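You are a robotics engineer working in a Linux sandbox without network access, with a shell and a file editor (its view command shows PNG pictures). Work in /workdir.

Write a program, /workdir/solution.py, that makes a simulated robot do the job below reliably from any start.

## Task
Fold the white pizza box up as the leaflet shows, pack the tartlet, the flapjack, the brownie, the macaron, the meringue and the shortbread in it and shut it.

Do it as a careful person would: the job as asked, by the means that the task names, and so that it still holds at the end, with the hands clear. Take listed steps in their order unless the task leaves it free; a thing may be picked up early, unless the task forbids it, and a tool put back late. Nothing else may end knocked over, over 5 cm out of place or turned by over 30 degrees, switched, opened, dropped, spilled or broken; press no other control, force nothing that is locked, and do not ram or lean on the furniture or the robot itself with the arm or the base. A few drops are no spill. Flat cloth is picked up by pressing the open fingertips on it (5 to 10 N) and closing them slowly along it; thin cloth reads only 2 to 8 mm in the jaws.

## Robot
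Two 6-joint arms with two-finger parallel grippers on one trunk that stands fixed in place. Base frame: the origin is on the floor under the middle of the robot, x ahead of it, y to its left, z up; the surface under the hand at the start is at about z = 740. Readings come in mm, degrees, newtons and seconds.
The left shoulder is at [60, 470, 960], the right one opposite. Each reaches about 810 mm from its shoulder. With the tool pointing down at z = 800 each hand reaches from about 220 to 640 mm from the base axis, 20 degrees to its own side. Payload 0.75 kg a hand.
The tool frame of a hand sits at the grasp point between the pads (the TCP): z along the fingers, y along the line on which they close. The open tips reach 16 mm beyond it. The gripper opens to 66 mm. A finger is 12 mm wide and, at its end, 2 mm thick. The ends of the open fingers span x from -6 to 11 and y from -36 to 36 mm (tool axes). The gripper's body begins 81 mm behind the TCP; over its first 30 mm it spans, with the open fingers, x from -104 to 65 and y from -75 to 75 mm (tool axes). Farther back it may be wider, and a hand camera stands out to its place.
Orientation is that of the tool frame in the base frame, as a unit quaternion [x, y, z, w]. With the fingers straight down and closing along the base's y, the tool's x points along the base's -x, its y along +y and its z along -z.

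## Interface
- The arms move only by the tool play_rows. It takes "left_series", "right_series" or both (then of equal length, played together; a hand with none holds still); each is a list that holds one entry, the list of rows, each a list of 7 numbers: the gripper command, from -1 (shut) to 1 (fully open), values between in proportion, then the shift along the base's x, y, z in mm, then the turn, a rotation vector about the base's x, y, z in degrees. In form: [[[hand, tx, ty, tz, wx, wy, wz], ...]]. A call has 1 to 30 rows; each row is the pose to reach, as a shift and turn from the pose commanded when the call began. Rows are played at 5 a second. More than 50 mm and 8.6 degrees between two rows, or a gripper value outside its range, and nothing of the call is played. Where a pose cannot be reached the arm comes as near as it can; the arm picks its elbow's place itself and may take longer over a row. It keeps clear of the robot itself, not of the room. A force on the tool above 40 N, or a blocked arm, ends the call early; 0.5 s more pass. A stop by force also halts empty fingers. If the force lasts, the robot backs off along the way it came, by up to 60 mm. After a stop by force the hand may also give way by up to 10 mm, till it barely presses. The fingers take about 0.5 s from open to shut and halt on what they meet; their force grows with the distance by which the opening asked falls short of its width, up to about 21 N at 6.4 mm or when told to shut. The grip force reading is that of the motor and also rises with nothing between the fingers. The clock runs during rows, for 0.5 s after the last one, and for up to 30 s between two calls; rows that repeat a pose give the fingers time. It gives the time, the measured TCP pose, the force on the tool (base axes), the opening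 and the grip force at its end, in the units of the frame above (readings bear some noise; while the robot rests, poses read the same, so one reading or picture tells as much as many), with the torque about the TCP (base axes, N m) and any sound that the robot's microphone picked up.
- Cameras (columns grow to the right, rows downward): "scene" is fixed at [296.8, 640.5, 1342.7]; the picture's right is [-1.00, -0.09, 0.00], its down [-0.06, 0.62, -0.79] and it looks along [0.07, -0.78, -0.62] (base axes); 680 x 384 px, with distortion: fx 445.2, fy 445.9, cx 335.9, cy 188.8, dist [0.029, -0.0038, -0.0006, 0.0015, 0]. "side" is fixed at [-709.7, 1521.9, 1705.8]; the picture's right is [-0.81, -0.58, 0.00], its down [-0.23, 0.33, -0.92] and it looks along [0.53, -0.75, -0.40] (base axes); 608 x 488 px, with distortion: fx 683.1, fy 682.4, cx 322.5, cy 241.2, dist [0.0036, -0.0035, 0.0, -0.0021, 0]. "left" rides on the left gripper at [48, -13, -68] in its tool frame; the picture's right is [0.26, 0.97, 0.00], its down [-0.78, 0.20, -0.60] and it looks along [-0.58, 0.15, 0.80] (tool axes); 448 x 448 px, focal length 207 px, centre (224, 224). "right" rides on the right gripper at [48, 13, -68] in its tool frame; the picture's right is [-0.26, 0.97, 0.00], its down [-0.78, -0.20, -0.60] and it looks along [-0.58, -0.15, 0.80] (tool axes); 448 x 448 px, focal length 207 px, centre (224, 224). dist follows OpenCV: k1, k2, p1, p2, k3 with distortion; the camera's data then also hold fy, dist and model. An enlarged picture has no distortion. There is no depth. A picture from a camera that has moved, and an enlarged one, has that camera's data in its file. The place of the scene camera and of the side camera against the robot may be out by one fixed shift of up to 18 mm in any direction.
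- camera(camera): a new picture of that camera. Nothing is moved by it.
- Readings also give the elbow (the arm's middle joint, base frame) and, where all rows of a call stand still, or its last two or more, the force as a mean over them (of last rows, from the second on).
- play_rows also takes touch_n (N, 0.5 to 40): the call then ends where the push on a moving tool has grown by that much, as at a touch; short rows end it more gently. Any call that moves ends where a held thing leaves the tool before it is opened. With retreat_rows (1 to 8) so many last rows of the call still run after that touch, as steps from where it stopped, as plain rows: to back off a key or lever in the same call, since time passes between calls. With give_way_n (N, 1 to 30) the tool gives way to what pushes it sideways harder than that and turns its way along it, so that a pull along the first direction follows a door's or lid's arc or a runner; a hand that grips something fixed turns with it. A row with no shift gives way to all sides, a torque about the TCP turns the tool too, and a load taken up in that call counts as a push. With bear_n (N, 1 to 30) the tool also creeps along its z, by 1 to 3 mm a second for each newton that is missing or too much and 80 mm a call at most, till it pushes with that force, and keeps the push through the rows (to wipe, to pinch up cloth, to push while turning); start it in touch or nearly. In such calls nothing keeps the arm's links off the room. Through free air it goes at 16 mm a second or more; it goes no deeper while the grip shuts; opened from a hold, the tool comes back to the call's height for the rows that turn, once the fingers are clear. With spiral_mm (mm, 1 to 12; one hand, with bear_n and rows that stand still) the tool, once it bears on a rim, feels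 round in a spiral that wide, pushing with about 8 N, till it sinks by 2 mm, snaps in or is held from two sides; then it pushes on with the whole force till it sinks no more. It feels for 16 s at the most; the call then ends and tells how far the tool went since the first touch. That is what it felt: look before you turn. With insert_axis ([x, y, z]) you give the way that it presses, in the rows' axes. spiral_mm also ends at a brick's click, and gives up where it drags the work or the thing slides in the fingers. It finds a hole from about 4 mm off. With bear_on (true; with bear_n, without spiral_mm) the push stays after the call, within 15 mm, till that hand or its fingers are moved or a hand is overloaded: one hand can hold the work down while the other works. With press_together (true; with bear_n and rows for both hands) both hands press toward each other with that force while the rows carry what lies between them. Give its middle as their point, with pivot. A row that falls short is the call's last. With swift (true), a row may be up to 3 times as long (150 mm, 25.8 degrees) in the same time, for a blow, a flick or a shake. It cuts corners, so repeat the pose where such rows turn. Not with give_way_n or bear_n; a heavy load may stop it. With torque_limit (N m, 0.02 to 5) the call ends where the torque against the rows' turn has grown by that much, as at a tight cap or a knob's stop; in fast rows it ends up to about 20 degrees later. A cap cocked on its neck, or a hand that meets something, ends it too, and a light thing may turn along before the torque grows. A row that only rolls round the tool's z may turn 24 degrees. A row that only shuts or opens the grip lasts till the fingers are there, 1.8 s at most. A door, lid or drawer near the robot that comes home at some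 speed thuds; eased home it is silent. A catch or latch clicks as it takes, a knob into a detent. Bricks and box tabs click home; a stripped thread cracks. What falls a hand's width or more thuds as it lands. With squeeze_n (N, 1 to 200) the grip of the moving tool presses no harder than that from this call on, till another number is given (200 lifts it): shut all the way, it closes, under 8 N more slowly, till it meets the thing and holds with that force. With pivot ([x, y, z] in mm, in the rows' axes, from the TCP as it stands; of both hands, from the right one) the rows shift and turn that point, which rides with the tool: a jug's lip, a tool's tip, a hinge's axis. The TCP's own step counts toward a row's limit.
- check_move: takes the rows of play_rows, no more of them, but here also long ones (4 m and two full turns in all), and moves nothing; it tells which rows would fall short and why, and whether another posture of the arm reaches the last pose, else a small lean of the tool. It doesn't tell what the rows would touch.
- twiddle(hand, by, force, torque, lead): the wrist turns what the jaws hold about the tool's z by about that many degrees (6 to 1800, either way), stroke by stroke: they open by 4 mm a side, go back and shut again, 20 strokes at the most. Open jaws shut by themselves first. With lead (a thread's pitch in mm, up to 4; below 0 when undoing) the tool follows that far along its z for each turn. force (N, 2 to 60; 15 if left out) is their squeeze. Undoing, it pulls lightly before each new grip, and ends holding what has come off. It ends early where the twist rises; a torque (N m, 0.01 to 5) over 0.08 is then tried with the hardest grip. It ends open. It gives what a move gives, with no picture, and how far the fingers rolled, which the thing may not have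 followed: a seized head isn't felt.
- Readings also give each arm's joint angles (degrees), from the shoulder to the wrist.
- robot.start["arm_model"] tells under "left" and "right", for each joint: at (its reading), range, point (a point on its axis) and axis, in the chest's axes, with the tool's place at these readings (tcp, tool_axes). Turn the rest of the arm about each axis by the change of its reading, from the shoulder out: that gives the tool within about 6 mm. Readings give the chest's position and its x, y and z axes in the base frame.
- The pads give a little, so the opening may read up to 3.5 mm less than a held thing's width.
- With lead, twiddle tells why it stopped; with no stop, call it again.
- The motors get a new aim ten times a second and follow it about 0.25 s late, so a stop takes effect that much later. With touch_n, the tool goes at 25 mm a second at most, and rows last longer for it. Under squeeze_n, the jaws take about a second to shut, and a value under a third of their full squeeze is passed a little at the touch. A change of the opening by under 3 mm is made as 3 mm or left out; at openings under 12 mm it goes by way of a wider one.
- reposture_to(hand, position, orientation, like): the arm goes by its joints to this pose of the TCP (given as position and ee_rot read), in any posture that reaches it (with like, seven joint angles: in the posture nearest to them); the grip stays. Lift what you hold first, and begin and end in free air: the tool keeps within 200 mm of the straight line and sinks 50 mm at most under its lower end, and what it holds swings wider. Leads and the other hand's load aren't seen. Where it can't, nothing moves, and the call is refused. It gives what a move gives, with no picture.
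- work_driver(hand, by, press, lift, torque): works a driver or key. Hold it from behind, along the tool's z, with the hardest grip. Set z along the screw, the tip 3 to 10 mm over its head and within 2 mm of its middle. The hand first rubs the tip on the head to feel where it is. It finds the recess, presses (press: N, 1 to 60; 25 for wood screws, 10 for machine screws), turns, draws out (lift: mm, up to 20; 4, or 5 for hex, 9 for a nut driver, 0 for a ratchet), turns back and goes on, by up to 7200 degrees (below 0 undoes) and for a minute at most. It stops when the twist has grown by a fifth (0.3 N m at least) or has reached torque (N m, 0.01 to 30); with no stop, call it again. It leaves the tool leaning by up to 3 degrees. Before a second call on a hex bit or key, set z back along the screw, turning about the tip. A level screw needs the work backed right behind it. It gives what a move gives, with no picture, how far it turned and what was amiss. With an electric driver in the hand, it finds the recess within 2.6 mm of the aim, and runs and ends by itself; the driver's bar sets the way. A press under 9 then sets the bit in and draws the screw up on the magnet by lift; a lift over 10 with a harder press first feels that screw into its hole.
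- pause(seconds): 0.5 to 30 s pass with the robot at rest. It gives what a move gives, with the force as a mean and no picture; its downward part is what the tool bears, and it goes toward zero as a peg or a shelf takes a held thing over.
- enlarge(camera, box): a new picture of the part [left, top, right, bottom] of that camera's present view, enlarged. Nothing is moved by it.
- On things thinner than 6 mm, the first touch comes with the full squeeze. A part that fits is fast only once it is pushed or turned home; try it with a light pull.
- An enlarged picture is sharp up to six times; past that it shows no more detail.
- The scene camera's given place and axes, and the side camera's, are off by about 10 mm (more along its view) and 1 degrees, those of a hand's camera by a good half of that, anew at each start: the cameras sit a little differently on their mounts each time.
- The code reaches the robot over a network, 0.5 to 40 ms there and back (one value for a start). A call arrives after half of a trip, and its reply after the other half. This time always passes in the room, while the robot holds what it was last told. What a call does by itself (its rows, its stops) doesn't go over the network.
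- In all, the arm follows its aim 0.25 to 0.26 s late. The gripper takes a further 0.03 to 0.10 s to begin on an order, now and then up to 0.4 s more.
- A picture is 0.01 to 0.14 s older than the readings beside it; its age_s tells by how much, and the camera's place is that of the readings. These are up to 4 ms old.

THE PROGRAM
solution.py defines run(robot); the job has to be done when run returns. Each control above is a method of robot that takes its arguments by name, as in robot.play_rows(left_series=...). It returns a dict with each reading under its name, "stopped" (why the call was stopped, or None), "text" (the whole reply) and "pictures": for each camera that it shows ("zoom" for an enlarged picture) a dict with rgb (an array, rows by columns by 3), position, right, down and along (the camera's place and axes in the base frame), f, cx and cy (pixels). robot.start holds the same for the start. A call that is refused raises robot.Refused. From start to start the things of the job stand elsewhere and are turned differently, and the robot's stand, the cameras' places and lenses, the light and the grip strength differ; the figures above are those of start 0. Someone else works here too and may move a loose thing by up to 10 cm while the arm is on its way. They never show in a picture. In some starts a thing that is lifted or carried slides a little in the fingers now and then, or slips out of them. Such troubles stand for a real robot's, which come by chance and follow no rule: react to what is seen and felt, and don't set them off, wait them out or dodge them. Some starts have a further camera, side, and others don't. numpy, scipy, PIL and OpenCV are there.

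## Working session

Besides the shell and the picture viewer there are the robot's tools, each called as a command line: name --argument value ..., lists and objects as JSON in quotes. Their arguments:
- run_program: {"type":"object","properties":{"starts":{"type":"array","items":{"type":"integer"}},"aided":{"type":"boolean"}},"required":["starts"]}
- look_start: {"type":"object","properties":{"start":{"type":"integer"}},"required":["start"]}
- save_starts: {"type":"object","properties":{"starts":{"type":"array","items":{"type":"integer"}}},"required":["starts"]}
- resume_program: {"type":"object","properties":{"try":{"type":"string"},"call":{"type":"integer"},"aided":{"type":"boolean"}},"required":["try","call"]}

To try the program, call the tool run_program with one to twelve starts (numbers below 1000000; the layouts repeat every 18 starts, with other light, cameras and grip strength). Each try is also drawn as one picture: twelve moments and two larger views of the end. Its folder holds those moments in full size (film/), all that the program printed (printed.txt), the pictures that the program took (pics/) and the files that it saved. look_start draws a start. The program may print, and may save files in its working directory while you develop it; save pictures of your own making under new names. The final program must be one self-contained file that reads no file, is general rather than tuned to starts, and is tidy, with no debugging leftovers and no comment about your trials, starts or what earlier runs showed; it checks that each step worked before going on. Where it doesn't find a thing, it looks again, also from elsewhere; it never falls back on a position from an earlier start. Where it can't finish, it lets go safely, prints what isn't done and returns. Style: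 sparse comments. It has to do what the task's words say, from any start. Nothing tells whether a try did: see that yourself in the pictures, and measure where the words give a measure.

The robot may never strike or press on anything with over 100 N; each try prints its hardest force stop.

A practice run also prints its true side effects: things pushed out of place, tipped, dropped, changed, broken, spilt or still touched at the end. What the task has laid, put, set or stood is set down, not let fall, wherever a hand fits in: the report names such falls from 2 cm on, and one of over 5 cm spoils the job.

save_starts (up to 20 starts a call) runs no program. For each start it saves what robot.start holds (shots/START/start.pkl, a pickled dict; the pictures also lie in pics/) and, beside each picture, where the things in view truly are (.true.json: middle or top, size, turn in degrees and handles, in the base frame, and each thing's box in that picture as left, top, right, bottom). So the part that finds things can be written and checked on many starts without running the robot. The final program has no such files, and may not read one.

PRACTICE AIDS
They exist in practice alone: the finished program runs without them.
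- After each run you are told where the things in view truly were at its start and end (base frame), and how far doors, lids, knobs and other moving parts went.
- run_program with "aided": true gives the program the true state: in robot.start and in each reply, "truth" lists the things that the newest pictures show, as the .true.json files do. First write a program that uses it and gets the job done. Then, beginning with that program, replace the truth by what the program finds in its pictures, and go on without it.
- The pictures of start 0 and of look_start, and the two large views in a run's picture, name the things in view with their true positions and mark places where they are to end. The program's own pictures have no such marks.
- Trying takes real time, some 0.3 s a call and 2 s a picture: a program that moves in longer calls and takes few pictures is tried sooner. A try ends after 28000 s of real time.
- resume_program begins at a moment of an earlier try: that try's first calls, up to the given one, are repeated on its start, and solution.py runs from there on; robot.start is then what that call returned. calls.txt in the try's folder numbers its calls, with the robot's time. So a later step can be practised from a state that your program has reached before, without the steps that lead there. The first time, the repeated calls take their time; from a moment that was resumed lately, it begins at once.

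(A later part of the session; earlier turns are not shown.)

```bash
cd /workdir && cat p/d_see.py p/f_room.py
```

```text
# ---------------------------------------------------------------- pictures

FINGER = np.array([(5.1, 0, 0), (-5.1, 0, 0), (5.1, 2.2, 0), (-5.1, 2.2, 0), (15.5, 6, -54), (17, 20, -54),
                   (26, 8, -66), (26, 45, -66), (-29, 8, -70), (-29, 22, -70), (-22, 8, -88), (15, 8, -88),
                   (-22, 45, -88), (15, 45, -88)])
BEAM, BEAM_HEIGHTS = 172, (800, 835)    # the front of the beam that carries the arms
BINS = 16


def camera_pose(picture):
    axes = np.array([picture['right'], picture['down'], picture['along']]).T
    return frame(Rotation.from_matrix(axes).as_matrix(), picture['position'])


def sample(image, uv):
    flat = np.float32(uv).reshape(-1, uv.shape[-2], 2)
    return cv2.remap(image, flat, None, cv2.INTER_LINEAR, borderMode=cv2.BORDER_REPLICATE).reshape(uv.shape[:-1])


class View:
    """A hand camera's picture with the arm's joints at that moment."""

    def __init__(self, arm, picture):
        self.arm, self.joints, self.width = arm, arm.joints, arm.width
        self.balls = [ball for other in arm.link.arms if other is not arm for ball in other.balls]
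        self.rgb, self.f = picture['rgb'], picture['f']
        self.centre = np.array([picture['cx'], picture['cy']]) - .5
        self.log = cv2.GaussianBlur(np.log(np.float32(self.rgb) @ np.float32([.1, .35, .55]) + 10), (0, 0), .8)
        self.hide_robot()
        self.cast = np.median(chroma(self.rgb[:len(self.rgb) // 2:4, ::4]).reshape(-1, 2), 0)

    @property
    def pose(self):
        return self.arm.pose_at(self.joints) @ self.arm.mount

    def hide_robot(self, margin=5):
        camera, (rows, columns) = self.pose, self.log.shape
        rays = self.rays(np.indices((columns, rows)).T.reshape(-1, 2), camera)
        slope = (rays[:, 0] / np.maximum(-rays[:, 2], 1e-3)).reshape(rows, columns)
        beam = camera[0, 3] + np.minimum(*(slope * max(camera[2, 3] - z, 0) for z in BEAM_HEIGHTS)) < BEAM + margin
        mask = np.ones((rows, columns), np.uint8)
        mask[3:-3, 3:-3] = beam[3:-3, 3:-3]
        rays = np.float32(rays / np.linalg.norm(rays, axis=1)[:, None]).reshape(rows, columns, 3)
        for *centre, radius in self.balls:
            way = centre - camera[:3, 3]
            mask |= rays @ np.float32(way) > np.sqrt(max(way @ way - radius ** 2, 1))
        fingers = np.zeros_like(mask)
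        for side in (1, -1):
            for part in (FINGER[:6], FINGER[[0, 1, 2, 3, 4, 5, 8, 9]], FINGER[4:]):
                uv = self.project((part + (0, self.width / 2, 0)) * (1, side, 1), self.arm.mount)
                cv2.fillConvexPoly(fingers, cv2.convexHull(np.int32(np.clip(uv, -3000, 3000))), 1)
        self.hidden = np.float32(mask | cv2.dilate(fingers, np.ones((2 * margin + 1,) * 2, np.uint8)))

    def project(self, points, camera):
        local = (points - camera[:3, 3]) @ camera[:3, :3]
        return self.f * local[..., :2] / np.maximum(local[..., 2:], 1e-3) + self.centre

    def rays(self, uv, camera):
        return np.c_[(uv - self.centre) / self.f, np.ones(len(uv))] @ camera[:3, :3].T

    def normals(self, points, ways, camera):
        uv = self.project(points, camera)
        along = self.project(points + ways, camera) - uv
        length = np.linalg.norm(along, axis=1) + 1e-9
        return uv, np.c_[along[:, 1], -along[:, 0]] / length[:, None], length

    def from_above(self, corner, size, scale, height, camera=None):
        """The picture laid on a level plane (rows along x), and where it is seen."""
        grid = np.stack(np.meshgrid(*[c + (np.arange(n) + .5) * scale for c, n in zip(corner, size)],
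                                    [height], indexing='ij'), -1)[:, :, 0]
        uv = np.float32(np.clip(self.project(grid, self.pose if camera is None else camera), -9, 999))
        return cv2.remap(self.rgb, uv, None, cv2.INTER_LINEAR), sample(self.hidden, uv) < .1

    def find_edges(self, uv, normals, reach, image=None):
        """How far along each normal the nearest strong step from light to dark lies, and how strong it is."""
        k = np.arange(-reach - 1, reach + 1.1, .5)
        path = uv[:, None] + k[:, None] * normals[:, None]
        profile = sample(self.log if image is None else image, path)
        fall, k = profile[:, :-2] - profile[:, 2:], k[1:-1]
        if image is None:
            fall *= sample(self.hidden, path[:, 1:-1]) < .5
        best = (np.minimum(fall, .25) * np.exp(-.5 * (k / reach) ** 2) + .05 * fall).argmax(1)
        n = np.arange(len(uv))
        for _ in range(4):
            i = np.clip(best, 1, len(k) - 2)
            a, b, c = fall[n, i - 1], fall[n, i], fall[n, i + 1]
            best = i + (c > b) - (a > b)
        return k[i] + .25 * np.clip((a - c) / np.minimum(a - 2 * b + c, -1e-6), -1, 1), b

    def edge_maps(self, spread):
        gx, gy = (cv2.Sobel(self.log, cv2.CV_32F, *d) / 8 for d in ((1, 0), (0, 1)))
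        kernel, maps = cv2.getStructuringElement(cv2.MORPH_ELLIPSE, (2 * spread + 1,) * 2), []
        for a in np.arange(BINS) * 360 / BINS:
            fall = np.float32(-gx * cos(a) - gy * sin(a) - abs(gy * cos(a) - gx * sin(a)))
            fall = np.clip(fall * 5.5 - .1, 0, 1) * (1 - self.hidden)
            maps.append((cv2.GaussianBlur(cv2.dilate(fall, kernel), (0, 0), .5 * spread) - .3) * (1 - self.hidden))
        return np.array(maps)


def edge_support(maps, uv, normals):
    cell = np.clip(uv + .5, 0, np.array(maps.shape[:0:-1]) - 1).astype(int)
    return maps[np.round(heading(normals.T) * BINS / 360).astype(int) % BINS, cell[..., 1], cell[..., 0]]


def stacked(angles, pose):
    return np.array(list(panel_frames(angles, on_table(pose)).values()))


def edge_points(frames, index):
    own = frames[EDGE_PANEL[index]]
    return np.einsum('nij,nj->ni', own[:, :3, :3], EDGE_POINT[index]) + own[:, :3, 3]


def visible_edges(view, camera, frames, panels):
    """The edge points that part white card from something dark: index, pixel, normal to the dark side, weight."""
    index = np.flatnonzero(np.isin(EDGE_PANEL, [NAMES.index(name) for name in panels]))
    points = edge_points(frames, index)
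    ways = np.einsum('nij,nj->ni', frames[EDGE_PANEL[index], :3, :3], EDGE_WAY[index])
    uv, normals, length = view.normals(points, ways, camera)
    depth = (points - camera[:3, 3]) @ camera[:3, 2]
    keep = (depth > 20) & (length > .25) & (sample(view.hidden, np.clip(uv, -9, 999)[None])[0] < .1)
    index, uv, normals, depth, length = (a[keep] for a in (index, uv, normals, depth, length))
    hits, faces = cast(frames, camera[:3, 3], view.rays(np.r_[uv - .5 * normals, uv + .5 * normals], camera))
    hits, faces = hits.reshape(2, -1), faces.reshape(2, -1)
    keep = (faces[0] != faces[1]) & (abs(hits - depth).min(0) < 2 + .015 * depth) & (hits.min(0) > .95 * depth - 3)
    keep &= ~EDGE_CREASE[index] | np.isinf(hits.max(0))
    return index[keep], uv[keep], (normals * np.where(faces[0], 1, -1)[:, None])[keep], np.minimum(length, 1.5)[keep]


def robust_step(residuals, x, spread, scale, origin=0):
    """Some reweighted Gauss-Newton steps with a prior; gives x, the residuals and the information matrix."""
    prior = np.diag(1 / spread ** 2)
    e = residuals(x)
    J = np.stack([(residuals(x + h) - e) / .01 for h in np.eye(len(x)) * .01], 1)
    for k in range(3):
        s = max(scale / (2 + k), .7)
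        w = 1 / (1 + (e / s) ** 2) ** 2 / s ** 2 / 3
        information = J.T @ (J * w[:, None]) + prior
        d = np.linalg.solve(information, J.T @ (w * e) + prior @ (x - origin))
        x, e = x - d, e - J @ d
    return x, e, information


class Sighting:
    """The box's edges fitted to one view. doubts: the creases to be measured, with how far each may be off."""

    def __init__(self, view, pose, angles, doubts, pose_doubt, camera_doubt=(1, .3), reaches=(6, 4, 3, 2), search=True):
        self.view, self.pose, self.angles = view, np.array(pose, float), dict(angles)
        self.camera = view.pose
        if search:
            loose, maps = [name for name, d in doubts.items() if d > 4], view.edge_maps(2)
            if pose_doubt[0] > 12:
                self.search_pose(view.edge_maps(4), loose, pose_doubt)
            self.search_pose(maps, loose, np.minimum(pose_doubt, (8, 3)))
            for _ in range(2):
                for name in NAMES:
                    if doubts.get(name, 0) > 2:
                        self.search_angle(maps, name, angles[name], doubts)
                self.refine(doubts, pose_doubt, camera_doubt, reaches)
                if self.agreement() > .92:
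                    break
        else:
            self.refine(doubts, pose_doubt, camera_doubt, reaches)

    def search_pose(self, maps, loose, doubt):
        panels = [name for name in NAMES if not hangs_on(name, loose)]
        frames = stacked(self.angles, self.pose)
        index, _, normals, weight = visible_edges(self.view, self.camera, frames, panels)
        if len(index) < 10:
            return
        thin = slice(None, None, len(index) // 200 + 1)
        points, normals, weight = edge_points(frames, index[thin]), normals[thin], weight[thin]
        pivot = np.r_[points[:, :2].mean(0), 0]
        steps = np.arange(-2.5 * doubt[0], 2.5 * doubt[0] + .1, max(1.5, doubt[0] / 6))
        moves = np.stack(np.meshgrid(steps, steps, [0]), -1).reshape(-1, 3)
        best = -np.inf
        for turn in np.arange(-2.5 * doubt[1], 2.5 * doubt[1] + .1, max(1, doubt[1] / 3)):
            T = about(pivot, Z * turn)
            uv = self.view.project(apply(T, points) + moves[:, None], self.camera)
            score = edge_support(maps, uv, normals) @ weight - (moves ** 2).sum(1) / doubt[0] ** 2 - (turn / doubt[1]) ** 2
            if score.max() > best:
                best = score.max()
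                found = np.r_[(apply(T, (*self.pose[:2], 0)) + moves[score.argmax()])[:2], self.pose[2] + turn]
        self.pose = found

    def search_angle(self, maps, name, guess, doubts):
        later = [n for n, d in doubts.items() if d > 4 and n != name and hangs_on(n, [name])]
        panels = [n for n in NAMES if hangs_on(n, [name]) and not hangs_on(n, later)]
        doubt = doubts[name]
        span = np.clip(guess + np.array([-2.5, 2.5]) * doubt, -50 if 'ear' in name else -2, 150)
        tries = np.arange(span[0], span[1] + 1, 1.2 if name in ('back', 'lid') else 2.5)
        scores = []
        for angle in tries:
            frames = stacked({**self.angles, name: angle}, self.pose)
            _, uv, normals, weight = visible_edges(self.view, self.camera, frames, panels)
            scores.append(edge_support(maps, uv, normals) @ weight - ((angle - guess) / doubt) ** 2)
        self.angles[name] = tries[np.argmax(scores)]

    def refine(self, doubts, pose_doubt, camera_doubt, reaches):
        view, free = self.view, list(doubts)
        spread = np.r_[np.repeat(camera_doubt, 3), pose_doubt[0], pose_doubt[0], pose_doubt[1], [doubts[n] for n in free]]
        x = origin = np.r_[np.zeros(6), self.pose, [self.angles.get(n, 0) for n in free]]

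        def state(x):
            return nudge(view.pose, x[:6]), stacked({**self.angles, **dict(zip(free, x[9:]))}, x[6:9])

        def residuals(x):
            camera, frames = state(x)
            return (view.project(edge_points(frames, index[good]), camera) * normals[good]).sum(1) - target[good]

        self.fits, self.seen, self.doubt = np.zeros(len(NAMES)), np.zeros(len(NAMES)), dict(doubts)
        self.covariance = np.diag(spread ** 2)
        for reach in reaches:
            index, uv, normals, _ = visible_edges(view, *state(x), NAMES)
            if len(index) < 10:
                return
            along, strength = view.find_edges(uv, normals, reach)
            good, target = strength > .06, (uv * normals).sum(1) + along
            x, e, information = robust_step(residuals, x, spread, reach, origin)
        self.camera, self.pose, self.covariance = state(x)[0], x[6:9], np.linalg.inv(information)
        self.angles.update(zip(free, x[9:]))
        self.doubt = dict(zip(free, np.sqrt(np.diag(self.covariance)[9:])))
        self.seen = np.bincount(EDGE_PANEL[index], minlength=len(NAMES))
        self.fits = np.bincount(EDGE_PANEL[index[good][abs(e) < 1.3]], minlength=len(NAMES))

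    def agreement(self):
        return self.fits.sum() / (self.seen.sum() + 4)

    def score(self):
        return 2 * self.fits.sum() - self.seen.sum()


def find_blank(view):
    """Likely poses of the flat blank anywhere on the table: white inside its outline and dark around it."""
    corner, scale = np.array([-200, -1100]), 5
    rgb, seen = view.from_above(corner, (230, 340), scale, TABLE)
    light = np.log(np.float32(rgb).min(2) + 10)
    if seen[70:140].sum() < 500:
        return []
    dark, white = np.percentile(light[70:140][seen[70:140]], (20, 90))
    light = np.float32(np.clip(4 * (light - dark) / (white - dark) - 2, -1, 1) * seen)
    grid = np.stack(np.meshgrid(*[np.arange(-70, 71) * scale] * 2, [0], indexing='ij'), -1)[:, :, 0]
    found = []
    for yaw in range(120, 241, 4):
        inside = np.uint8(panel_at((grid @ rot(Z * yaw))[..., :2] + (0, 95)) >= 0)
        template = np.float32(2.5 * inside - 1.5 * cv2.dilate(inside, np.ones((11, 11), np.uint8)))
        score = cv2.matchTemplate(light, template, cv2.TM_CCORR)
        for cell in np.argwhere(score == cv2.dilate(score, np.ones((15, 15), np.uint8))):
            found.append((score[tuple(cell)], *(corner + (cell + 70.5) * scale - 95 * ray(yaw + 90)), yaw))
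    poses = []
    for pose in np.array(sorted(found, reverse=True))[:60, 1:]:
        if all(np.linalg.norm(pose[:2] - other[:2]) > 70 for other in poses):
            poses.append(pose)
    return poses[:3]


# ---------------------------------------------------------------- the room on the table

HAND = np.array([(x, side * y, z) for x, y, z in
                 [(0, 36, 0), (0, 43, -18), (0, 50, -36), (-12, 57, -54), (15, 57, -54), (0, 78, -66), (0, 78, -94),
                  (0, 78, -130), (45, 35, -68), (77, 30, -84), (77, 20, -130), (-107, 35, -106), (-107, 20, -155),
                  (-70, 70, -110), (35, 35, -230), (-35, 35, -230)] for side in (1, -1)])
KEEP_OUT = 181, 838    # the robot keeps its hands in front of or above this corner of its beam


def carried(T, points):
    """The points in each of many frames."""
    return points @ np.swapaxes(T[..., :3, :3], -1, -2) + T[..., None, :3, 3]


class Room:
    """What limits the hands and the box. Clearances are in mm, for arrays of points or poses."""

    def __init__(self, pose):
        blank = apply(on_table(pose), EDGE_POINT)
        self.edge, self.end = blank[:, 0].min(), blank[:, 1].min() - 110    # the table's near edge and right end
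        self.foot, self.slant, self.span = pose[0] + 150, 0, 150    # the leaflet: x at y = 0, dx / dy, its left end
        self.tray, self.tray_size = shift(y=1000), 0

    def survey(self, views, pose):
        """Finds the leaflet's foot and the table's near edge, as straight steps in the views laid on the table."""
        corner, size, scale = np.array([BEAM, -720]), (200, 300), 3
        cells = corner + (np.indices(size).transpose(1, 2, 0) + .5) * scale
        blank = panel_at((cells - pose[:2]) @ rot(Z * pose[2])[:2, :2]) >= 0
        free = cv2.erode(np.uint8(~blank), np.ones((5, 5), np.uint8))
        rises, changes, counts = np.zeros((3, *size), np.float32)
        for view in views:
            rgb, seen = view.from_above(corner, size, scale, TABLE)
            step = 2 * np.gradient(np.log(np.float32(rgb) + 10), axis=0)
            seen = cv2.erode(np.uint8(seen), np.ones((3, 3), np.uint8)) * free
            rises += np.clip(step.min(2), -.3, .3) * seen
            changes += np.clip(abs(step).max(2), 0, .2) * seen
            counts += seen
        (x, y), best = cells.transpose(2, 0, 1), [10, .06]
        reach = apply(on_table(pose), EDGE_POINT)[:, 0]
        self.foot, self.edge = reach.max(), min(reach.min(), BEAM)
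        for slant in np.arange(-.2, .21, .01):
            path = np.stack(np.broadcast_arrays(np.arange(size[1]), (x + slant * (y - pose[1]) - BEAM) / scale - .5), -1)
            seen = sample(counts, path)
            rise, change = (sample(total, path) / (seen + .3) for total in (rises, changes))
            score = rise.sum(1) * (x[:, 0] > pose[0] + 120)
            k = score.argmax()
            if score[k] > best[0]:
                best[0], self.foot, self.slant = score[k], x[k, 0] - slant * pose[1] - 3, slant
                self.span = y[0, np.convolve(rise[k] > .15, np.ones(9), 'same') > 7].max(initial=-150) + 30
            score = change.sum(1) / ((seen > .5).sum(1) + 30) * (x[:, 0] < pose[0] - 90)
            if abs(slant) < .07 and score.max() > best[1]:
                best[1], self.edge = score.max(), min(x[score.argmax(), 0], pose[0] - 130)

    def set_tray(self, places):
        middle, size, yaw = cv2.minAreaRect(np.float32([p[:2] for p in places]))
        self.tray, self.tray_size = on_table((*middle, yaw)), np.array(size) / 2 + 47
        self.span = min([self.span] + [y - 60 for x, y, _ in places if x + 25 > self.foot + self.slant * y])

    def from_leaflet(self, points):
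        x, y, z = np.moveaxis(points, -1, 0)
        return np.maximum(self.foot + self.slant * y + .33 * (z - TABLE) - x, y - self.span)

    def from_beam(self, points):
        return (points[..., ::2] - KEEP_OUT).max(-1)

    def from_tray(self, points):
        x, y, z = np.moveaxis(apply(inv(self.tray), points), -1, 0)
        length, width = np.broadcast_to(self.tray_size, 2)
        return np.max([abs(x) - length, abs(y) - width, 3 * (z - 26)], 0)

    def margin(self, arm, T):
        hand = carried(T, HAND)
        from_shoulder = np.linalg.norm((hand - arm.shoulder)[..., :2], axis=-1) - 110
        return np.minimum(arm.slack(T), np.min([self.from_leaflet(hand), self.from_beam(hand), from_shoulder], (0, -1)))

    def work_margin(self, arm, T):
        """The margin, with the fingers also off the tray, and over the table where they press."""
        tips = carried(T, HAND[:2])
        over_table = np.maximum(tips[..., 0] - self.edge + 10, 10 * (tips[..., 2] - TABLE - 10))
        return np.minimum(self.margin(arm, T), np.minimum(over_table, self.from_tray(tips) - 5).min(-1))

    def box_margin(self, boxes, angles):
        index = np.flatnonzero(~EDGE_CREASE | (EDGE_PANEL == 0))[::14]
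        points = carried(boxes, apply(shift(z=-TABLE), edge_points(stacked(angles, (0, 0, 0)), index)))
        beam = np.maximum(self.from_beam(points) + 9, 3 * (BEAM_HEIGHTS[0] - points[..., 2]))
        free = np.min([self.from_leaflet(points), self.from_tray(points), beam, points[..., 1] - self.end], (0, -1))
        return np.minimum(free, boxes[..., 0, 3] - self.edge - 35)

    def vantage(self, arm, target, distance, lean=(0, 0), roll=0, aim=18, floor=TABLE + 70):
        """The free pose nearest to the wish from which the camera sees the target, aim degrees off the tool's axis.
        The lean is toward the shoulder and across."""
        bearing, best = heading(target - arm.shoulder), np.inf
        for more, across, farther in np.ndindex(9, 5, 4):
            more, across = 8 * (more - 4), 12 * (across - 2)
            R = rot(Z * bearing) @ rot((lean[1] + across, -lean[0] - more, 0)) @ down(-roll)
            sight = (distance + 50 * farther) * np.array([-sin(aim), 0, cos(aim)])
            T = frame(R, target - R @ (arm.mount[:3, 3] + sight))
            short = max(0, 25 - self.margin(arm, T)) + max(0, floor - carried(T, HAND)[:, 2].min())
            cost = 3 * short + np.hypot(more, across) + 9 * farther + 4 * max(0, lean[0] + more - 36)
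            if cost < best:
                best, pose = cost, T
        return shift(*ray(bearing) * min(0, arm.slack(pose) - 15)) @ pose
```

```bash
cd /workdir && cat p/g_bench.py
```

```text
# ---------------------------------------------------------------- the bench: both arms and the box

PARKED = {'left': frame(down(), (300, 330, 1030)), 'right': frame(down(), (310, -480, 1050))}
SEARCH = [frame(rot(-Y * lean) @ down(yaw), (x, y, 1050)) for x, y, yaw, lean in
          [(330, -220, 0, 0), (330, -350, 60, 0), (350, -150, -30, 15), (330, -300, 0, 20)]]
TRAY_VIEWS = [(440, 180, 0), (460, 130, -60), (380, 220, 40), (540, 200, -30), (360, 100, -90), (480, 300, 0)]
ENOUGH, PLENTY = 6, 26    # mm of margin to go on working, and to aim for in placing the box


class Hand:
    """An arm that is moved in the box's frame."""

    def __init__(self, bench, name):
        self.bench, self.arm = bench, Arm(bench.link, name)

    @property
    def pose(self):
        return inv(self.bench.box) @ self.arm.pose

    @property
    def goal(self):
        return inv(self.bench.box) @ self.arm.goal

    def tip(self, finger):
        return apply(self.pose, Y * finger * self.arm.width / 2)

    def roll(self, T):
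        return abs(self.arm.roll(self.bench.box @ T))

    def play(self, poses, openings=None, push=(0, 0, 0), **options):
        box = self.bench.box
        return self.arm.play([box @ T for T in poses], openings, np.asarray(push) @ box[:3, :3].T, **options)

    def go(self, T, opening=None, push=(0, 0, 0), **options):
        box = self.bench.box
        return self.arm.go(box @ T, opening, push=box[:3, :3] @ push, **options)

    def hold(self, rows, opening=None, **options):
        return self.arm.play([self.arm.goal] * rows, opening, **options)

    def clear(self, height=70):
        """Straight up, till all of the hand is that high over the table."""
        short = TABLE + height - apply(self.arm.goal, HAND)[:, 2].min()
        if short > 5:
            self.arm.rise(short, step=25)

    def headroom(self, T):
        """How high the hand has to be on its way to the pose to pass over the box."""
        points = edge_points(stacked(self.bench.angles, (0, 0, 0)), slice(None))
        way = np.linspace(apply(self.goal, -50 * Z), apply(T, -50 * Z), 12)
        near = np.linalg.norm((points - way[:, None])[..., :2], axis=-1).min(0) < 130
        return max(70, points[near, 2].max(initial=0) - TABLE + 18)

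    def fly(self, T, opening=None):
        """To the pose, or to above it if it is low."""
        height = self.headroom(T)
        self.clear(height)
        self.arm.fly(self.bench.box @ shift(z=max(0, height - apply(T, HAND)[:, 2].min())) @ T, opening)

    def visit(self, T, opening=None):
        self.fly(T, opening)
        if gap(self.goal, T)[0] > 5:
            self.go(T)

    def view(self, target, distance, roll=0, aim=18):
        """Goes to where the camera sees a point of the base frame."""
        self.fly(inv(self.bench.box) @ self.bench.room.vantage(self.arm, np.asarray(target), distance, roll=roll, aim=aim), 66)

    def press(self, T, force, opening=0):
        self.fly(T, opening)
        self.land(shift(z=9) @ T, tries=1)
        self.go(T, push=-force * Z, hold=1)

    def land(self, T, opening=None, tries=2):
        self.go(T, opening, step=18)
        self.arm.settle(tries)

    def park(self):
        if gap(self.arm.goal, PARKED[self.arm.name])[0] > 20:
            self.fly(inv(self.bench.box) @ PARKED[self.arm.name])

    def back_off(self, opening=None):
        """After a stop: lets go, and leaves along the fingers and upward."""
        for _ in range(3):
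            try:
                self.hold(3, opening, squeeze_n=200)
                self.arm.go(shift(z=25) @ self.arm.goal @ shift(z=-25), step=12)
                self.clear()
                return self.arm.resync()
            except (Blocked, self.bench.link.robot.Refused):
                pass


class Bench:
    def __init__(self, robot):
        self.link = Link(robot)
        self.right, self.left = Hand(self, 'right'), Hand(self, 'left')
        self.angles, self.doubts = dict.fromkeys(NAMES[1:], 0), {}
        self.pastries, self.packed = {}, {}    # x, y and yaw: in the base frame, and in the box's
        self.pose, self.pose_doubt, self.room = np.array([400, -200, 180]), (6, 2), None
        self.seen_at = None

    @property
    def box(self):
        return on_table(self.pose)

    def other(self, hand):
        return self.left if hand is self.right else self.right

    def pause(self, seconds):
        self.link('pause', seconds=seconds)

    def find_box(self):
        arm = self.right.arm
        for T in [None] + SEARCH:
            if T is None:
                view = View(arm, self.link.robot.start['pictures']['right'])
            else:
                arm.fly(T)
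                view = arm.look()
            sighting = rough_sighting(view, None, 15)
            if sighting and (T is not None or self.room is None):
                self.pose = fit_errors([arm], [sighting], sighting.pose)[0]
                self.room = Room(self.pose)
                return
        raise Failed('the flat box was not found')

    def calibrate(self):
        """Measures each arm's errors from many views of the flat blank; begins anew if the blank was moved."""
        arms = [self.right.arm, self.left.arm]
        for _ in range(4):
            for arm in arms:
                arm.calibrate(np.zeros(18))
            self.left.park()
            self.find_box()
            sightings = []
            for hand, other, vantages in ((self.right, self.left, VANTAGES['right'][:-1]),
                                          (self.left, self.right, VANTAGES['left']),
                                          (self.right, self.left, VANTAGES['right'][-1:])):
                other.park()
                for k, (point, distance, lean, roll) in enumerate(vantages):
                    try:
                        hand.arm.fly(self.room.vantage(hand.arm, apply(self.box, (*point, 0)), distance, lean, roll),
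                                     36 if k % 2 else 66)
                    except Blocked:
                        hand.back_off()
                    sighting = rough_sighting(hand.arm.look(), self.pose, 15 if k < 3 else 6)
                    if sighting:
                        sightings.append(sighting)
                        self.pose, misfit = fit_errors(arms, sightings, self.pose)
                        if misfit.max() > 25:
                            break
                if not sightings or misfit.max() > 25:
                    break
            else:
                if min(sum(s.view.arm is arm for s in sightings) for arm in arms) > 4 and np.median(misfit) < 6:
                    return self.room.survey([s.view for s in sightings], self.pose)
        raise Failed('the arms could not be calibrated')

    def find_pastries(self, names):
        self.right.park()
        found = {}
        for x, y, roll in TRAY_VIEWS:
            self.left.view((x, y, TABLE), 360, roll, 12)
            view = self.left.arm.look()
            for name in names:
                place = None if name in found else find_pastry(view, name, (460, 180), 260)
                if place is not None:
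                    found[name] = place
            if len(found) == len(names):
                break
        for name, place in found.items():
            self.note(name, place)
        if len(found) < len(names):
            raise Failed('not found: ' + ', '.join(set(names) - set(found)))

    def note(self, name, place, packed=True):
        own = np.r_[apply(inv(self.box), (*place[:2], 0))[:2], place[2] - self.pose[2]]
        self.pastries[name] = np.array(place)
        self.packed.pop(name, None)
        if packed and abs(own[:2]).max() < 80:
            self.packed[name] = own

    def places(self):
        packed = {name: np.r_[apply(self.box, (*own[:2], 0))[:2], own[2] + self.pose[2]] for name, own in self.packed.items()}
        return {**self.pastries, **packed}

    def check_packed(self):
        """Looks into the box, and for what isn't seen there, round it."""
        missing = list(self.packed)
        for target, within in ((self.pose, 20), ((*self.room.tray[:2, 3], 0), 220)):
            self.left.view((*target[:2], TABLE), 300, aim=12)
            view = self.left.arm.look()
            for name in list(missing):
                place = find_pastry(view, name, self.places()[name] if target is self.pose else target, within)
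                if place is not None:
                    self.note(name, place)
                    missing.remove(name)
            if not missing:
                return

    def let_go(self):
        for hand in (self.left, self.right):
            hand.back_off(max(hand.arm.width + 8, 20))
        for hand in (self.left, self.right):
            try:
                hand.park()
            except Blocked:
                hand.back_off()

    def expect(self, name, angle, doubt):
        self.angles[name], self.doubts[name], self.seen_at = angle, doubt, None

    def glance(self, hand, otherwise=None, enough=.75):
        """Measures the box's pose and creases from where the hand is; tells whether it could.
        otherwise: the angles that are likely if the last move went wrong."""
        view, best = hand.arm.look(), None
        wide = {name: max(doubt, 8) for name, doubt in self.doubts.items()}
        for doubts, pose_doubt in ((self.doubts, self.pose_doubt), (wide, self.pose_doubt), (self.doubts, (42, 7))):
            for change in [{}] + [otherwise] * bool(otherwise):
                sighting = Sighting(view, self.pose, {**self.angles, **change}, doubts, pose_doubt)
                if best is None or sighting.score() > best.score() + 4:
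                    best = sighting
            if best.agreement() > .84:
                break
        if best.agreement() > enough:
            self.pose, self.angles, self.pose_doubt, self.seen_at = best.pose, best.angles, (6, 2), hand.arm.goal
            self.doubts = {name: np.clip(best.doubt[name], 1, doubt) for name, doubt in self.doubts.items()}
        return best.agreement() > enough

    def sight(self, hand, otherwise=None):
        """Like glance, but looks from elsewhere if the box isn't seen."""
        if self.glance(hand, otherwise):
            return
        self.other(hand).park()
        for roll, enough in ((0, .75), (70, .7), (-70, .65), (20, .55)):
            hand.view(self.box[:3, 3], 330, roll)
            if self.glance(hand, otherwise, enough):
                return
        raise Failed('the box was lost from sight')

    def ready(self, hand, lookout, needs, wishes=()):
        """Places the box so that the hands can take the poses needed, and sees it from the lookout."""
        moves = 0
        for _ in range(7):
            if moves < 4 and self.place(needs, wishes):
                moves += 1
            elif self.seen_at is hand.arm.goal and gap(hand.pose, lookout)[0] < 35:
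                return
            self.other(hand).park()
            hand.visit(lookout, 65)
            self.sight(hand)

    def margin(self, needs, boxes):
        return np.min([self.room.work_margin(hand.arm, boxes @ T) for hand, T in needs], 0)

    def grips(self):
        """Poses in which the right hand can move the box: pinching a side wall, or, without turning, pressing on the base."""
        walls = [tip_pose((x, y, 30), down(-90)) for name, x in (('near wall', 103), ('far wall', -103))
                 if self.angles[name] > 78 for y in (0, -55, 55) if y <= 0 or self.angles['back'] < 20]
        presses = [] if self.packed else [tip_pose((x, -10, CARD), down(-90)) for x in (0, -35, 35)]
        return [T for T in walls + presses if self.margin([(self.right, T)], self.box) > 0]

    def place(self, needs, wishes):
        """Moves the box if it is needed and helps; tells whether it did."""
        now = min(self.margin(needs, self.box), self.room.box_margin(self.box, self.angles) + 5)
        grips = self.grips()
        if now > ENOUGH or not grips:
            return False
        poses = np.stack(np.meshgrid(np.arange(240, 570, 10), np.arange(-420, 10, 10),
                                     np.r_[self.pose[2], np.arange(150, 206, 6)], indexing='ij'), -1).reshape(-1, 3)
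        boxes = np.array([on_table(pose) for pose in poses])
        turn = abs(poses[:, 2] - self.pose[2])
        held = np.array([np.minimum(self.margin([(self.right, T)], boxes), 20) - (200 * (turn > 0) + 10) * (T[2, 3] < 10)
                         for T in grips])
        margin = np.min([self.margin(needs, boxes), self.room.box_margin(boxes, self.angles), held.max(0) + 20], 0)
        score = np.minimum(margin, PLENTY) - .02 * np.linalg.norm(poses[:, :2] - self.pose[:2], axis=1) - .08 * turn
        if wishes:
            score += .25 * np.clip(self.margin(wishes, boxes), -100, PLENTY)
        for k in np.argsort(-score)[:300]:
            way = np.array([on_table(self.pose + t * (poses[k] - self.pose)) for t in (0, .25, .5, .75, 1)])
            free = self.room.box_margin(way, self.angles)
            if margin[k] > now + 6 and free.min() > min(free[0], free[-1], 5) - 4:
                self.move_box(grips[held[:, k].argmax()], poses[k])
                return True
        return False

    def move_box(self, grip, target):
        hand, pressing = self.right, grip[2, 3] < 10
        self.left.park()
        hand.fly(shift(z=90) @ grip, 64 if pressing else 36)
        if self.seen_at is None or self.pose_doubt[0] > 6:
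            self.sight(hand)
            hand.fly(shift(z=90) @ grip, 64 if pressing else 36)
        way = target - self.pose
        n = int(max(np.linalg.norm(way[:2]) / 12, abs(way[2]) / 2)) + 1
        path = [on_table(self.pose + min(k / n, 1) * way) @ grip for k in range(1, n + 2)]
        try:
            if pressing:
                hand.go(shift(z=8) @ grip, step=18)
                hand.go(grip, push=-14 * Z, hold=1)
                hand.arm.play(path, push=np.r_[6 * way[:2] / np.linalg.norm(way[:2]), -14])
                hand.arm.rise(8, hold=1)
            else:
                hand.land(grip, tries=1)
                hand.hold(4, 0, squeeze_n=200)
                hand.arm.play(path)
                hand.hold(3, 30)
        except Blocked:
            hand.back_off(36)
        self.pose, self.pose_doubt, self.seen_at = target, (20, 4), None
        hand.clear()
```

```bash
cd /workdir && cat p/h_fold.py p/i_front.py
```

```text
# ---------------------------------------------------------------- side walls, wings and the lid's flap

# place along the crease, which way round the hand is, its lean and its greatest tilt
GRIPS = {'near wall': (0, 1, 0, 48), 'far wall': (-20, -1, 0, 48), 'near wing': (0, 1, 0, 48),
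         'far wing': (0, -1, -15, 48), 'flap': (0, -1, 0, 38)}
# the angle to be reached and the least that will do, the first overbend and the greatest
BENDS = {'wall': (88, 83, 158, 164), 'wing': (96, 92, 168, 180), 'flap': (77.5, 74.5, 128, 150)}
SET = .585    # the part of a bend that the card keeps
ROLL = 38     # the tilt of the hand that a crease needs


def on_flap(angle, radius):
    """The point of a flap's outer face, across its crease and up."""
    return radius * ray(angle) + CARD / 2 * (ray(angle - 90) + (0, 1))


class Flap:
    """Folds a panel up with one hand: one fingertip holds the card down behind the crease, the other works the panel.
    A stance is that fingertip's x (outward from the crease), the hand's tilt and opening, and its push down and inward."""

    def __init__(self, bench, name):
        self.bench, self.hand, self.name = bench, bench.right, name
        along, self.flip, self.lean, self.roll = GRIPS[name]
        _, point, way, outline = PANELS[name]
        self.frame = frame(rot(Z * way), (*point, 0)) @ shift(y=along)
        self.length = ((np.array(outline) - point) @ ray(way)).max()
        self.level = self.skew = self.extra = 0
        self.felt_at = None
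        self.anchor = -12 if self.length > 44 else -15
        self.lookout = self.pose(-25, 0, 65, 150)
        self.needs = [(self.hand, T) for T in (self.pose(self.anchor, -4, 65), self.pose(self.anchor, ROLL, 45),
                                               self.pose(-40, ROLL, 25), self.lookout)]

    def pose(self, x, tilt, opening, z=CARD):
        lean = self.lean * np.clip(tilt / 25, 0, 1)
        z += self.level + 2.2 * max(0, sin(tilt)) + 5.1 * abs(sin(lean)) * cos(tilt)
        R = rot(-Y * (tilt + self.skew)) @ rot(X * lean) @ down(-90 * self.flip)
        return self.frame @ tip_pose((x, 0, z), R, -self.flip * opening / 2)

    def on_outer_tip(self, x, opening):
        return self.pose(x, -np.degrees(CARD / opening) - 2, opening, CARD + .035 * opening)

    def tip(self, side):
        return apply(inv(self.frame), self.hand.tip(side * self.flip))

    def play(self, stances, shut=False, **options):
        path = []
        for stance in np.array(stances, float):
            n = int(max(1, *np.ceil(abs(stance - self.stance)[:3] / (8, 6, 8))))
            path += list(np.linspace(self.stance, stance, n + 1)[1:])
            self.stance = stance
        self.hand.play([self.pose(*s[:3]) for s in path], [0 if shut else s[2] for s in path],
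                       [self.frame[:3, :3] @ (-s[4], 0, -s[3]) for s in path], finger=-self.flip, **options)

    def press(self, stances, force, inward=0, **options):
        self.play([(*s, force + self.extra, inward) for s in stances], **options)
        self.extra = np.clip(self.extra + .6 * (force - self.hand.arm.force[2]), -6, 14)

    def feel(self):
        """Finds the table's height and slope for this hand by touching it with each fingertip."""
        opening = min(65.5, self.length - self.anchor + 6)
        flat = -np.degrees(CARD / opening)
        self.level, self.skew, self.extra = 0, 0, 3
        self.hand.land(self.pose(self.anchor, flat - 2, opening, 8), opening)
        self.hand.go(self.on_outer_tip(self.anchor, opening), push=-10 * Z, finger=self.flip)
        self.outer_z, self.stance = self.tip(1)[2], np.array([self.anchor, flat - 2, opening, 0, 0])
        self.play([(self.anchor, flat + 2, opening, 12, 0)])
        self.inner_z = self.tip(-1)[2]
        self.level, self.felt_at = self.inner_z - CARD, self.bench.pose
        self.skew = np.degrees((self.outer_z - self.level) / opening)

    def bite(self):
        """Takes the panel by its cut edge and rolls the hand up."""
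        hand, flat, x = self.hand, self.bench.angles[self.name] < 6, self.anchor
        if self.felt_at is None or np.linalg.norm(self.felt_at - self.bench.pose) > 45:
            self.feel()
            hand.arm.rise(6, squeeze_n=200)
        span = self.length - x
        wide, tilt = min(65.5, span + 6), -np.degrees(CARD / span)
        start = self.on_outer_tip(x + span + 5 - wide, wide)
        hand.go(shift(z=6) @ start, wide, step=18, hold=1)
        hand.arm.settle(1, 1.5)
        hand.play([start] * 2 + [self.on_outer_tip(x - d, span) for d in (1, 3, 4)], [wide] * 2 + [span] * 3,
                  np.array([(0, 0, -7)] * 2 + [(-3, 0, -7)] * 3) @ self.frame[:3, :3].T, finger=self.flip)
        x, force, inward = self.tip(-1)[0], 21 if flat else 17, 7 if flat else 5
        self.stance = np.array([x, tilt - 2, span, 8, 2])
        tilt += -.15 if flat else 1.5
        for _ in range(3):
            self.press([(x, tilt, span)], force - 3, 2)
            outer, inner = self.tip(1)[2] - self.outer_z, self.tip(-1)[2] - self.inner_z
            if not flat or inner < .3 and outer < .25 and abs(hand.arm.force[2] - force + 3) < 5:
                break
            tilt -= np.degrees((outer - inner) / span) + .1 * np.sign(outer - inner) * (max(outer, inner) > .25)
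        self.press([(x, tilt, span)] * 4, force - 3, inward / 2, shut=True, squeeze_n=12)
        rolls = ([-2, -1], [0, 1.5, 3], [5, 7, 9], [11, 13, 15], [17, 19, 21], [23, 25])
        roll = self.roll
        while roll > ROLL and self.bench.margin([(hand, self.pose(x, roll, 20))], self.bench.box) < 0:
            roll -= 2
        for tilts in rolls if flat else np.linspace(2, roll, 12).reshape(4, 3):
            width, x, tilt = hand.arm.width, self.tip(-1)[0], self.stance[1]
            if width < (span - 10 if flat else .8):
                break
            self.stance[[0, 2]] = x, width
            self.press([(x - (.6 if flat else 1) * (k + 1) / len(tilts), a,
                         max(width - 14 * (cos(tilt + 4) - cos(a + 4)), min(width, 2.6))) for k, a in enumerate(tilts)],
                       *((force, inward) if width > 8 else (8, 0)), shut=True)
        else:
            self.bench.pause(2)
        self.let_go()

    def let_go(self):
        x, tilt, width = self.tip(-1)[0], self.stance[1], self.hand.arm.width
        rest, self.stance = self.anchor if width > 20 else -3, np.array([x, tilt, width, 10, 0])
        self.play([(x, tilt, width + 4, 6, 0), (x, tilt, width + 6, 5, 0), (x, .8 * tilt, max(width + 6, 52), 5, 0),
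                   ((x + rest) / 2, tilt / 3, 64, 6, 0), (rest, 0, 64, 6, 0), (rest, 0, 64, 6, -2)], squeeze_n=200)
        self.hand.arm.rise(8)

    def overbend(self, top):
        """Bends the standing panel on toward the top angle and holds it there; gives the angle that it aimed at."""
        hand, rest = self.hand, self.bench.angles[self.name]
        x, stances = max(self.length * cos(rest) - 53, -self.length - 12), []
        for angle in np.linspace(rest, top, 12):
            reaches = [on_flap(angle, radius) - (x, 4) for radius in np.arange(self.length - 8, 12, -1)]
            reach = next((d for d in reaches if heading(d) < ROLL and np.linalg.norm(d) > 14), None)
            if reach is not None:
                stances.append((x, heading(reach), min(65, np.linalg.norm(reach))))
                reached = angle
        hand.go(self.pose(x, 15, 65, self.length), 65)
        hand.land(self.pose(x, 15, 65, 8), tries=1)
        self.stance, self.extra = np.array([x, 15, 65, 0, 0]), 2
        self.press([(x, 15, 65)] * 2, 23)
        for k in range(0, len(stances), 4):
            self.press(stances[k:k + 4], 23)
        self.bench.pause(4)
        x = self.tip(-1)[0]
        self.press([(x, *s[1:]) for s in stances[:1:-1]] + [(x, 20, 65)], 12)
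        hand.go(self.pose(x, 20, 65, 10), hold=1)
        hand.go(self.pose(x, 15, 65, self.length + 25), step=18)
        return reached

    def fold(self, wishes=()):
        bench, name, overbends = self.bench, self.name, 0
        target, least, top, greatest = BENDS[name.split()[-1]]
        for _ in range(16):
            if bench.angles[name] > least - 3 * (overbends > 2) and bench.doubts[name] < 3:
                return
            bench.ready(self.hand, self.lookout, self.needs, wishes)
            angle, reached = bench.angles[name], 0
            try:
                if angle < 45:
                    self.bite()
                    bench.expect(name, *((8, 8) if angle < 6 else (angle / 2 + 35, 20)))
                elif angle < least:
                    reached, overbends = self.overbend(top), overbends + 1
                    bench.expect(name, max(angle, SET * reached - 4), 7)
                    for ear in NAMES:
                        if PANELS[ear][0] == name:
                            bench.expect(ear, min(bench.angles[ear], -5), 8)
            except Blocked:
                self.hand.back_off(66)
                bench.expect(name, max(angle, 45), 20)
            bench.pose_doubt = (10, 3)
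            self.hand.go(self.lookout, 65)
            bench.sight(self.hand)
            if reached == top:
                top = min(top + np.clip((target - bench.angles[name]) / SET, 0, 7), greatest)
        raise Failed(f'the {name} would not stay folded')


# ---------------------------------------------------------------- the ears

class Ear:
    """Folds an ear in: one fingertip holds the card down while the other sweeps round the ear's crease.
    Points are taken from that crease, x outward across the box and y outward along it."""

    def __init__(self, bench, name):
        self.bench, self.hand, self.name = bench, bench.right, name
        self.signs = np.sign(PANELS[name][1])
        self.flip = 1
        if self.hand.roll(self.pose(np.array([-33, -27]), np.array([-22, 36]))) > 90:
            self.flip = -1

    def pose(self, anchor, tip, z=0, lean=0):
        span = np.linalg.norm(tip - anchor)
        tilt = min(7, np.degrees(5 / span)) if lean else np.interp(span, (9, 30), (3, 7))
        R = (rot(Z * heading((tip - anchor) * self.signs)) @ rot(-Y * tilt) @ rot(-X * lean * self.signs.prod())
             @ down(-90 * self.flip))
        return tip_pose((*(anchor + (101.5, 103.2)) * self.signs, CARD + z + 5 * sin(lean)), R, -self.flip * span / 2)

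    def path(self):
        """The next stroke: the anchor, the other fingertip's points, the hand's lean and the angle that it leaves."""
        rest = self.bench.angles[self.name]
        if rest < 58:
            anchor, first, last, leaves = (np.array([-36, 5]), np.interp(rest, (-40, -8), (8, 25)), 84, 38) if rest < 20 else \
                (np.array([-33, -27]), np.interp(rest, (20, 40), (60, 72)), 130, 70)
            ways = ray(np.linspace(first, last, 13)).T
            spans = np.clip(np.hypot(ways @ anchor, 10) - ways @ anchor, 11, 65)
            return anchor, anchor + spans[:, None] * ways, 0, leaves
        points = [12 * ray(rest + 90) + 9 * ray(rest)]
        anchor = np.array([-28, max(-56, points[0][1] - np.sqrt(65 ** 2 - (points[0][0] + 28) ** 2))])
        for angle in np.linspace(rest, 152, 14):
            point = np.interp(angle, (rest, 120), (14, 28)) * ray(angle + 90)
            points.append(point + ray(angle) * (CARD / 2 + 8 * abs(sin(angle - heading(point - anchor)))))
        return anchor, np.array(points), 10, max(84, rest + 3)

    @property
    def needs(self):
        anchor, points, lean, _ = self.path()
        return [(self.hand, self.pose(anchor, point, z, lean)) for point, z in
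                ((points[0], 0), (points[4], 0), (points[8], 0), (points[-1], 0), (points[0], 70))]

    def stroke(self):
        anchor, points, lean, leaves = self.path()
        hand, poses = self.hand, [self.pose(anchor, point, 0, lean) for point in points]
        spans = np.linalg.norm(points - anchor, axis=1)
        hand.fly(poses[0], spans[0])
        hand.land(shift(z=8) @ poses[0], tries=1)
        hand.play(poses[:1] * 2 + poses + poses[-1:], np.r_[spans[0], spans[0], spans, spans[-1]], -20 * Z, finger=-self.flip)
        self.bench.pause(4)
        back = [*range(len(poses) - 2, 2, -1), 0 if lean else 2]
        hand.play([poses[k] for k in back], spans[back], -10 * Z, finger=-self.flip)
        hand.arm.rise(8)
        return leaves

    def fold(self, target, wishes=()):
        bench = self.bench
        lookout = self.pose(np.array([-33, -27]), np.array([-22, 36]), 120)
        for _ in range(7):
            if bench.angles[self.name] > target and bench.doubts[self.name] < 4:
                return
            bench.ready(self.hand, lookout, self.needs, wishes)
            try:
                bench.expect(self.name, self.stroke(), 14)
            except Blocked:
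                self.hand.back_off(60)
                bench.expect(self.name, 50, 25)
            self.hand.visit(lookout, 65)
            bench.sight(self.hand)
        raise Failed(f'the {self.name} would not stay folded')


# ---------------------------------------------------------------- the double front wall

PIN = tip_pose((-15, 45, CARD + 1.7), rot(-X * 20) @ down(100))
RIM = tip_pose((-76, -99.5, 52), rot(-Y * 12) @ rot(-X * 15) @ down(100))
ROLL_OVER = [(24, 74, 30, 30), (34, 63, 30, 42), (38, 50, 30, 48), (39, 44, 28, 48), (34, 34, 26, 46), (32, 28, 20, 42),
             (28, 22, 14, 36), (24, 16, 8, 30), (20, 12, 2, 24), (14, 10, 0, 18), (11, 10, 0, 12)]
LATCHED, SPRUNG = {'front': 90, 'rim': 80, 'inner': 99.5}, {'front': 50, 'rim': 40, 'inner': 64}
INNER, OUTER = -1, 1


class Front:
    """The left hand raises the front wall and rolls the inner wall over it, while the right holds the box down.
    A stance is one fingertip's y (from the front crease) and z, and the hand's tilt and opening."""

    def __init__(self, bench):
        self.bench, self.hand, self.holder = bench, bench.left, bench.right
        self.x, self.finger, self.level = 15, OUTER, 0
        self.lookout = self.pose(-90, 150, 20, 65)
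        self.lift_needs = [(self.holder, PIN)] + [(self.hand, self.pose(y, z, 27, 60)) for y, z in ((-112, 1), (-18, 44))]
        self.x, self.finger = 52, INNER
        self.pinch = self.pose(9, 10, 0, 8.6, 27)
        self.needs = [(self.holder, PIN), (self.holder, RIM), (self.hand, self.pinch), (self.hand, self.pose(*ROLL_OVER[-1]))]

    def pose(self, y, z, tilt, opening, lean=0):
        R = rot(X * tilt) @ rot(Y * lean) @ down(180)
        return tip_pose((self.x, y - 106.6, z + self.level), R, self.finger * opening / 2)

    @property
    def tip(self):
        return self.hand.tip(self.finger)[1:] + (106.6, -self.level)

    def begin(self, x, finger, *stance):
        self.x, self.finger, self.stance = x, finger, np.array(stance, float)
        self.holder.press(PIN, 24, 60)
        self.hand.fly(self.pose(*stance), stance[3])
        self.hand.land(self.pose(*stance))

    def follow(self, stances, push=None, gain=0):
        """Goes through the stances; with a gain, it pushes the harder next time the more the fingertip lags."""
        path, self.push = [], self.push if push is None else np.array(push, float)
        for stance in stances:
            stance = np.r_[stance, self.stance[len(stance):]]
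            n = int(max(1, *np.ceil(abs(stance - self.stance) / (7, 7, 5, 10))))
            path += list(np.linspace(self.stance, stance, n + 1)[1:])
            self.stance = stance
        self.hand.play([self.pose(*s) for s in path], [s[3] for s in path], (.001, *self.push), finger=self.finger)
        self.push = np.clip(self.push + gain * (self.stance[:2] - self.tip), -18, 18)

    def lift(self):
        """Wipes the front edge upward till it stands off the table, then gets under it and creases the front wall."""
        self.begin(15, OUTER, -110, 8, 27, 60)
        self.follow([(-110, 1)] * 2, (0, -7))
        self.level += self.tip[1] - 1
        for k in range(4):
            self.follow([(-105, 1), (-96, 1), (-96, 1)], (4, -7))
            self.follow([(-94, 1)] * 2, (8, -5))
            if self.tip[0] > -93:
                self.follow([(-80, 2), (-66, 6)], (6, -2))
                self.follow([(-56, 16), (-46, 28), (-30, 40), (-18, 44), (-18, 44)], (5, 3))
                self.follow([(-50, 40), (-90, 40)], (0, 0))
                break
            self.follow([(-99, 3), (-99, 6), (-98.5, 10), (-98, 14), (-97, 18), (-95, 22), (-92, 26), (-88, 30),
                         (-86 - k, 33)], (9, 0))
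            self.bench.pause(3)
            self.follow([(-100, 20), (-110, 8)], (0, 0))
            self.follow([(-110, 1)] * 2, (0, -7))
        self.hand.go(self.pose(-125, 70, 27, 60))

    def roll_over(self):
        angles, rest = self.bench.angles, ROLL_OVER
        if angles['rim'] + angles['inner'] < 60:
            self.begin(52, INNER, -104, 32, 30, 0)
            self.follow([(-75, 38), (-55, 52), (-35, 64), (-15, 76)], (3, 0))
            self.follow([(0, 80), (12, 80, 30, 14)], gain=.7)
        else:
            self.begin(52, INNER, -20, 82, 40, 65)
            self.follow([(10, 72), (47, 77)], (2, 0))
            rest = ROLL_OVER[2:]
        for stance in rest:
            self.follow([stance], gain=.5)

    def latch(self):
        """Pinches the two walls together, and presses on their top till the tabs click; tells whether they did."""
        hand, holder, clicks = self.hand, self.holder, 0
        hand.play([self.pose(9, 10, 0, 8.6)] * 6, 0, (0, 0, -2), squeeze_n=10)
        hand.go(self.pinch, turn=4, hold=1)
        holder.arm.rise(8)
        holder.go(shift(z=80) @ PIN, 0)
        rim = shift(y=np.clip(hand.pose[1, 3] + 103.7, -5, 5)) @ RIM
        holder.go(shift(z=30) @ rim)
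        holder.land(shift(z=9) @ rim)
        for force in (12, 22, 27, 31):
            clicks += holder.go(rim, push=-force * Z, hold=1)['text'].count('click')
            if clicks > 1:
                break
        holder.go(shift(z=20) @ rim)
        holder.go(shift(z=100) @ PIN)
        hand.go(self.pose(20, 14, 0, 34, 10), 34, hold=1, squeeze_n=200)
        hand.go(self.pose(26, 100, 0, 50), 50, step=18)
        return clicks > 0

    def fold(self, wishes):
        bench = self.bench
        for _ in range(8):
            if bench.angles['front'] > 84 and bench.angles['rim'] + bench.angles['inner'] > 168:
                return
            flat = bench.angles['front'] < 20
            bench.ready(self.hand, self.lookout, *((self.lift_needs, self.needs) if flat else (self.needs, wishes)))
            before = {name: bench.angles[name] for name in LATCHED}
            try:
                if flat:
                    self.lift()
                    likely, otherwise = {'front': 34, 'rim': 15, 'inner': 7}, before
                else:
                    self.roll_over()
                    likely, otherwise = (LATCHED, SPRUNG) if self.latch() else (SPRUNG, LATCHED)
                self.holder.clear()
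            except Blocked:
                self.holder.back_off(60)
                self.hand.back_off(60)
                likely, otherwise = (before, SPRUNG) if flat else (SPRUNG, LATCHED)
            for name, doubt in (('front', 8), ('rim', 2), ('inner', 10)):
                bench.expect(name, likely[name], doubt)
            for side in ('near ', 'far '):
                bench.expect(side + 'wall', 88 if likely is LATCHED else bench.angles[side + 'wall'], 4)
                bench.expect(side + 'front ear', 89 if likely is LATCHED else 70, 6)
            bench.pose_doubt = (10, 3)
            self.holder.park()
            self.hand.visit(self.lookout, 65)
            bench.sight(self.hand, otherwise)
        raise Failed('the front wall would not latch')
```

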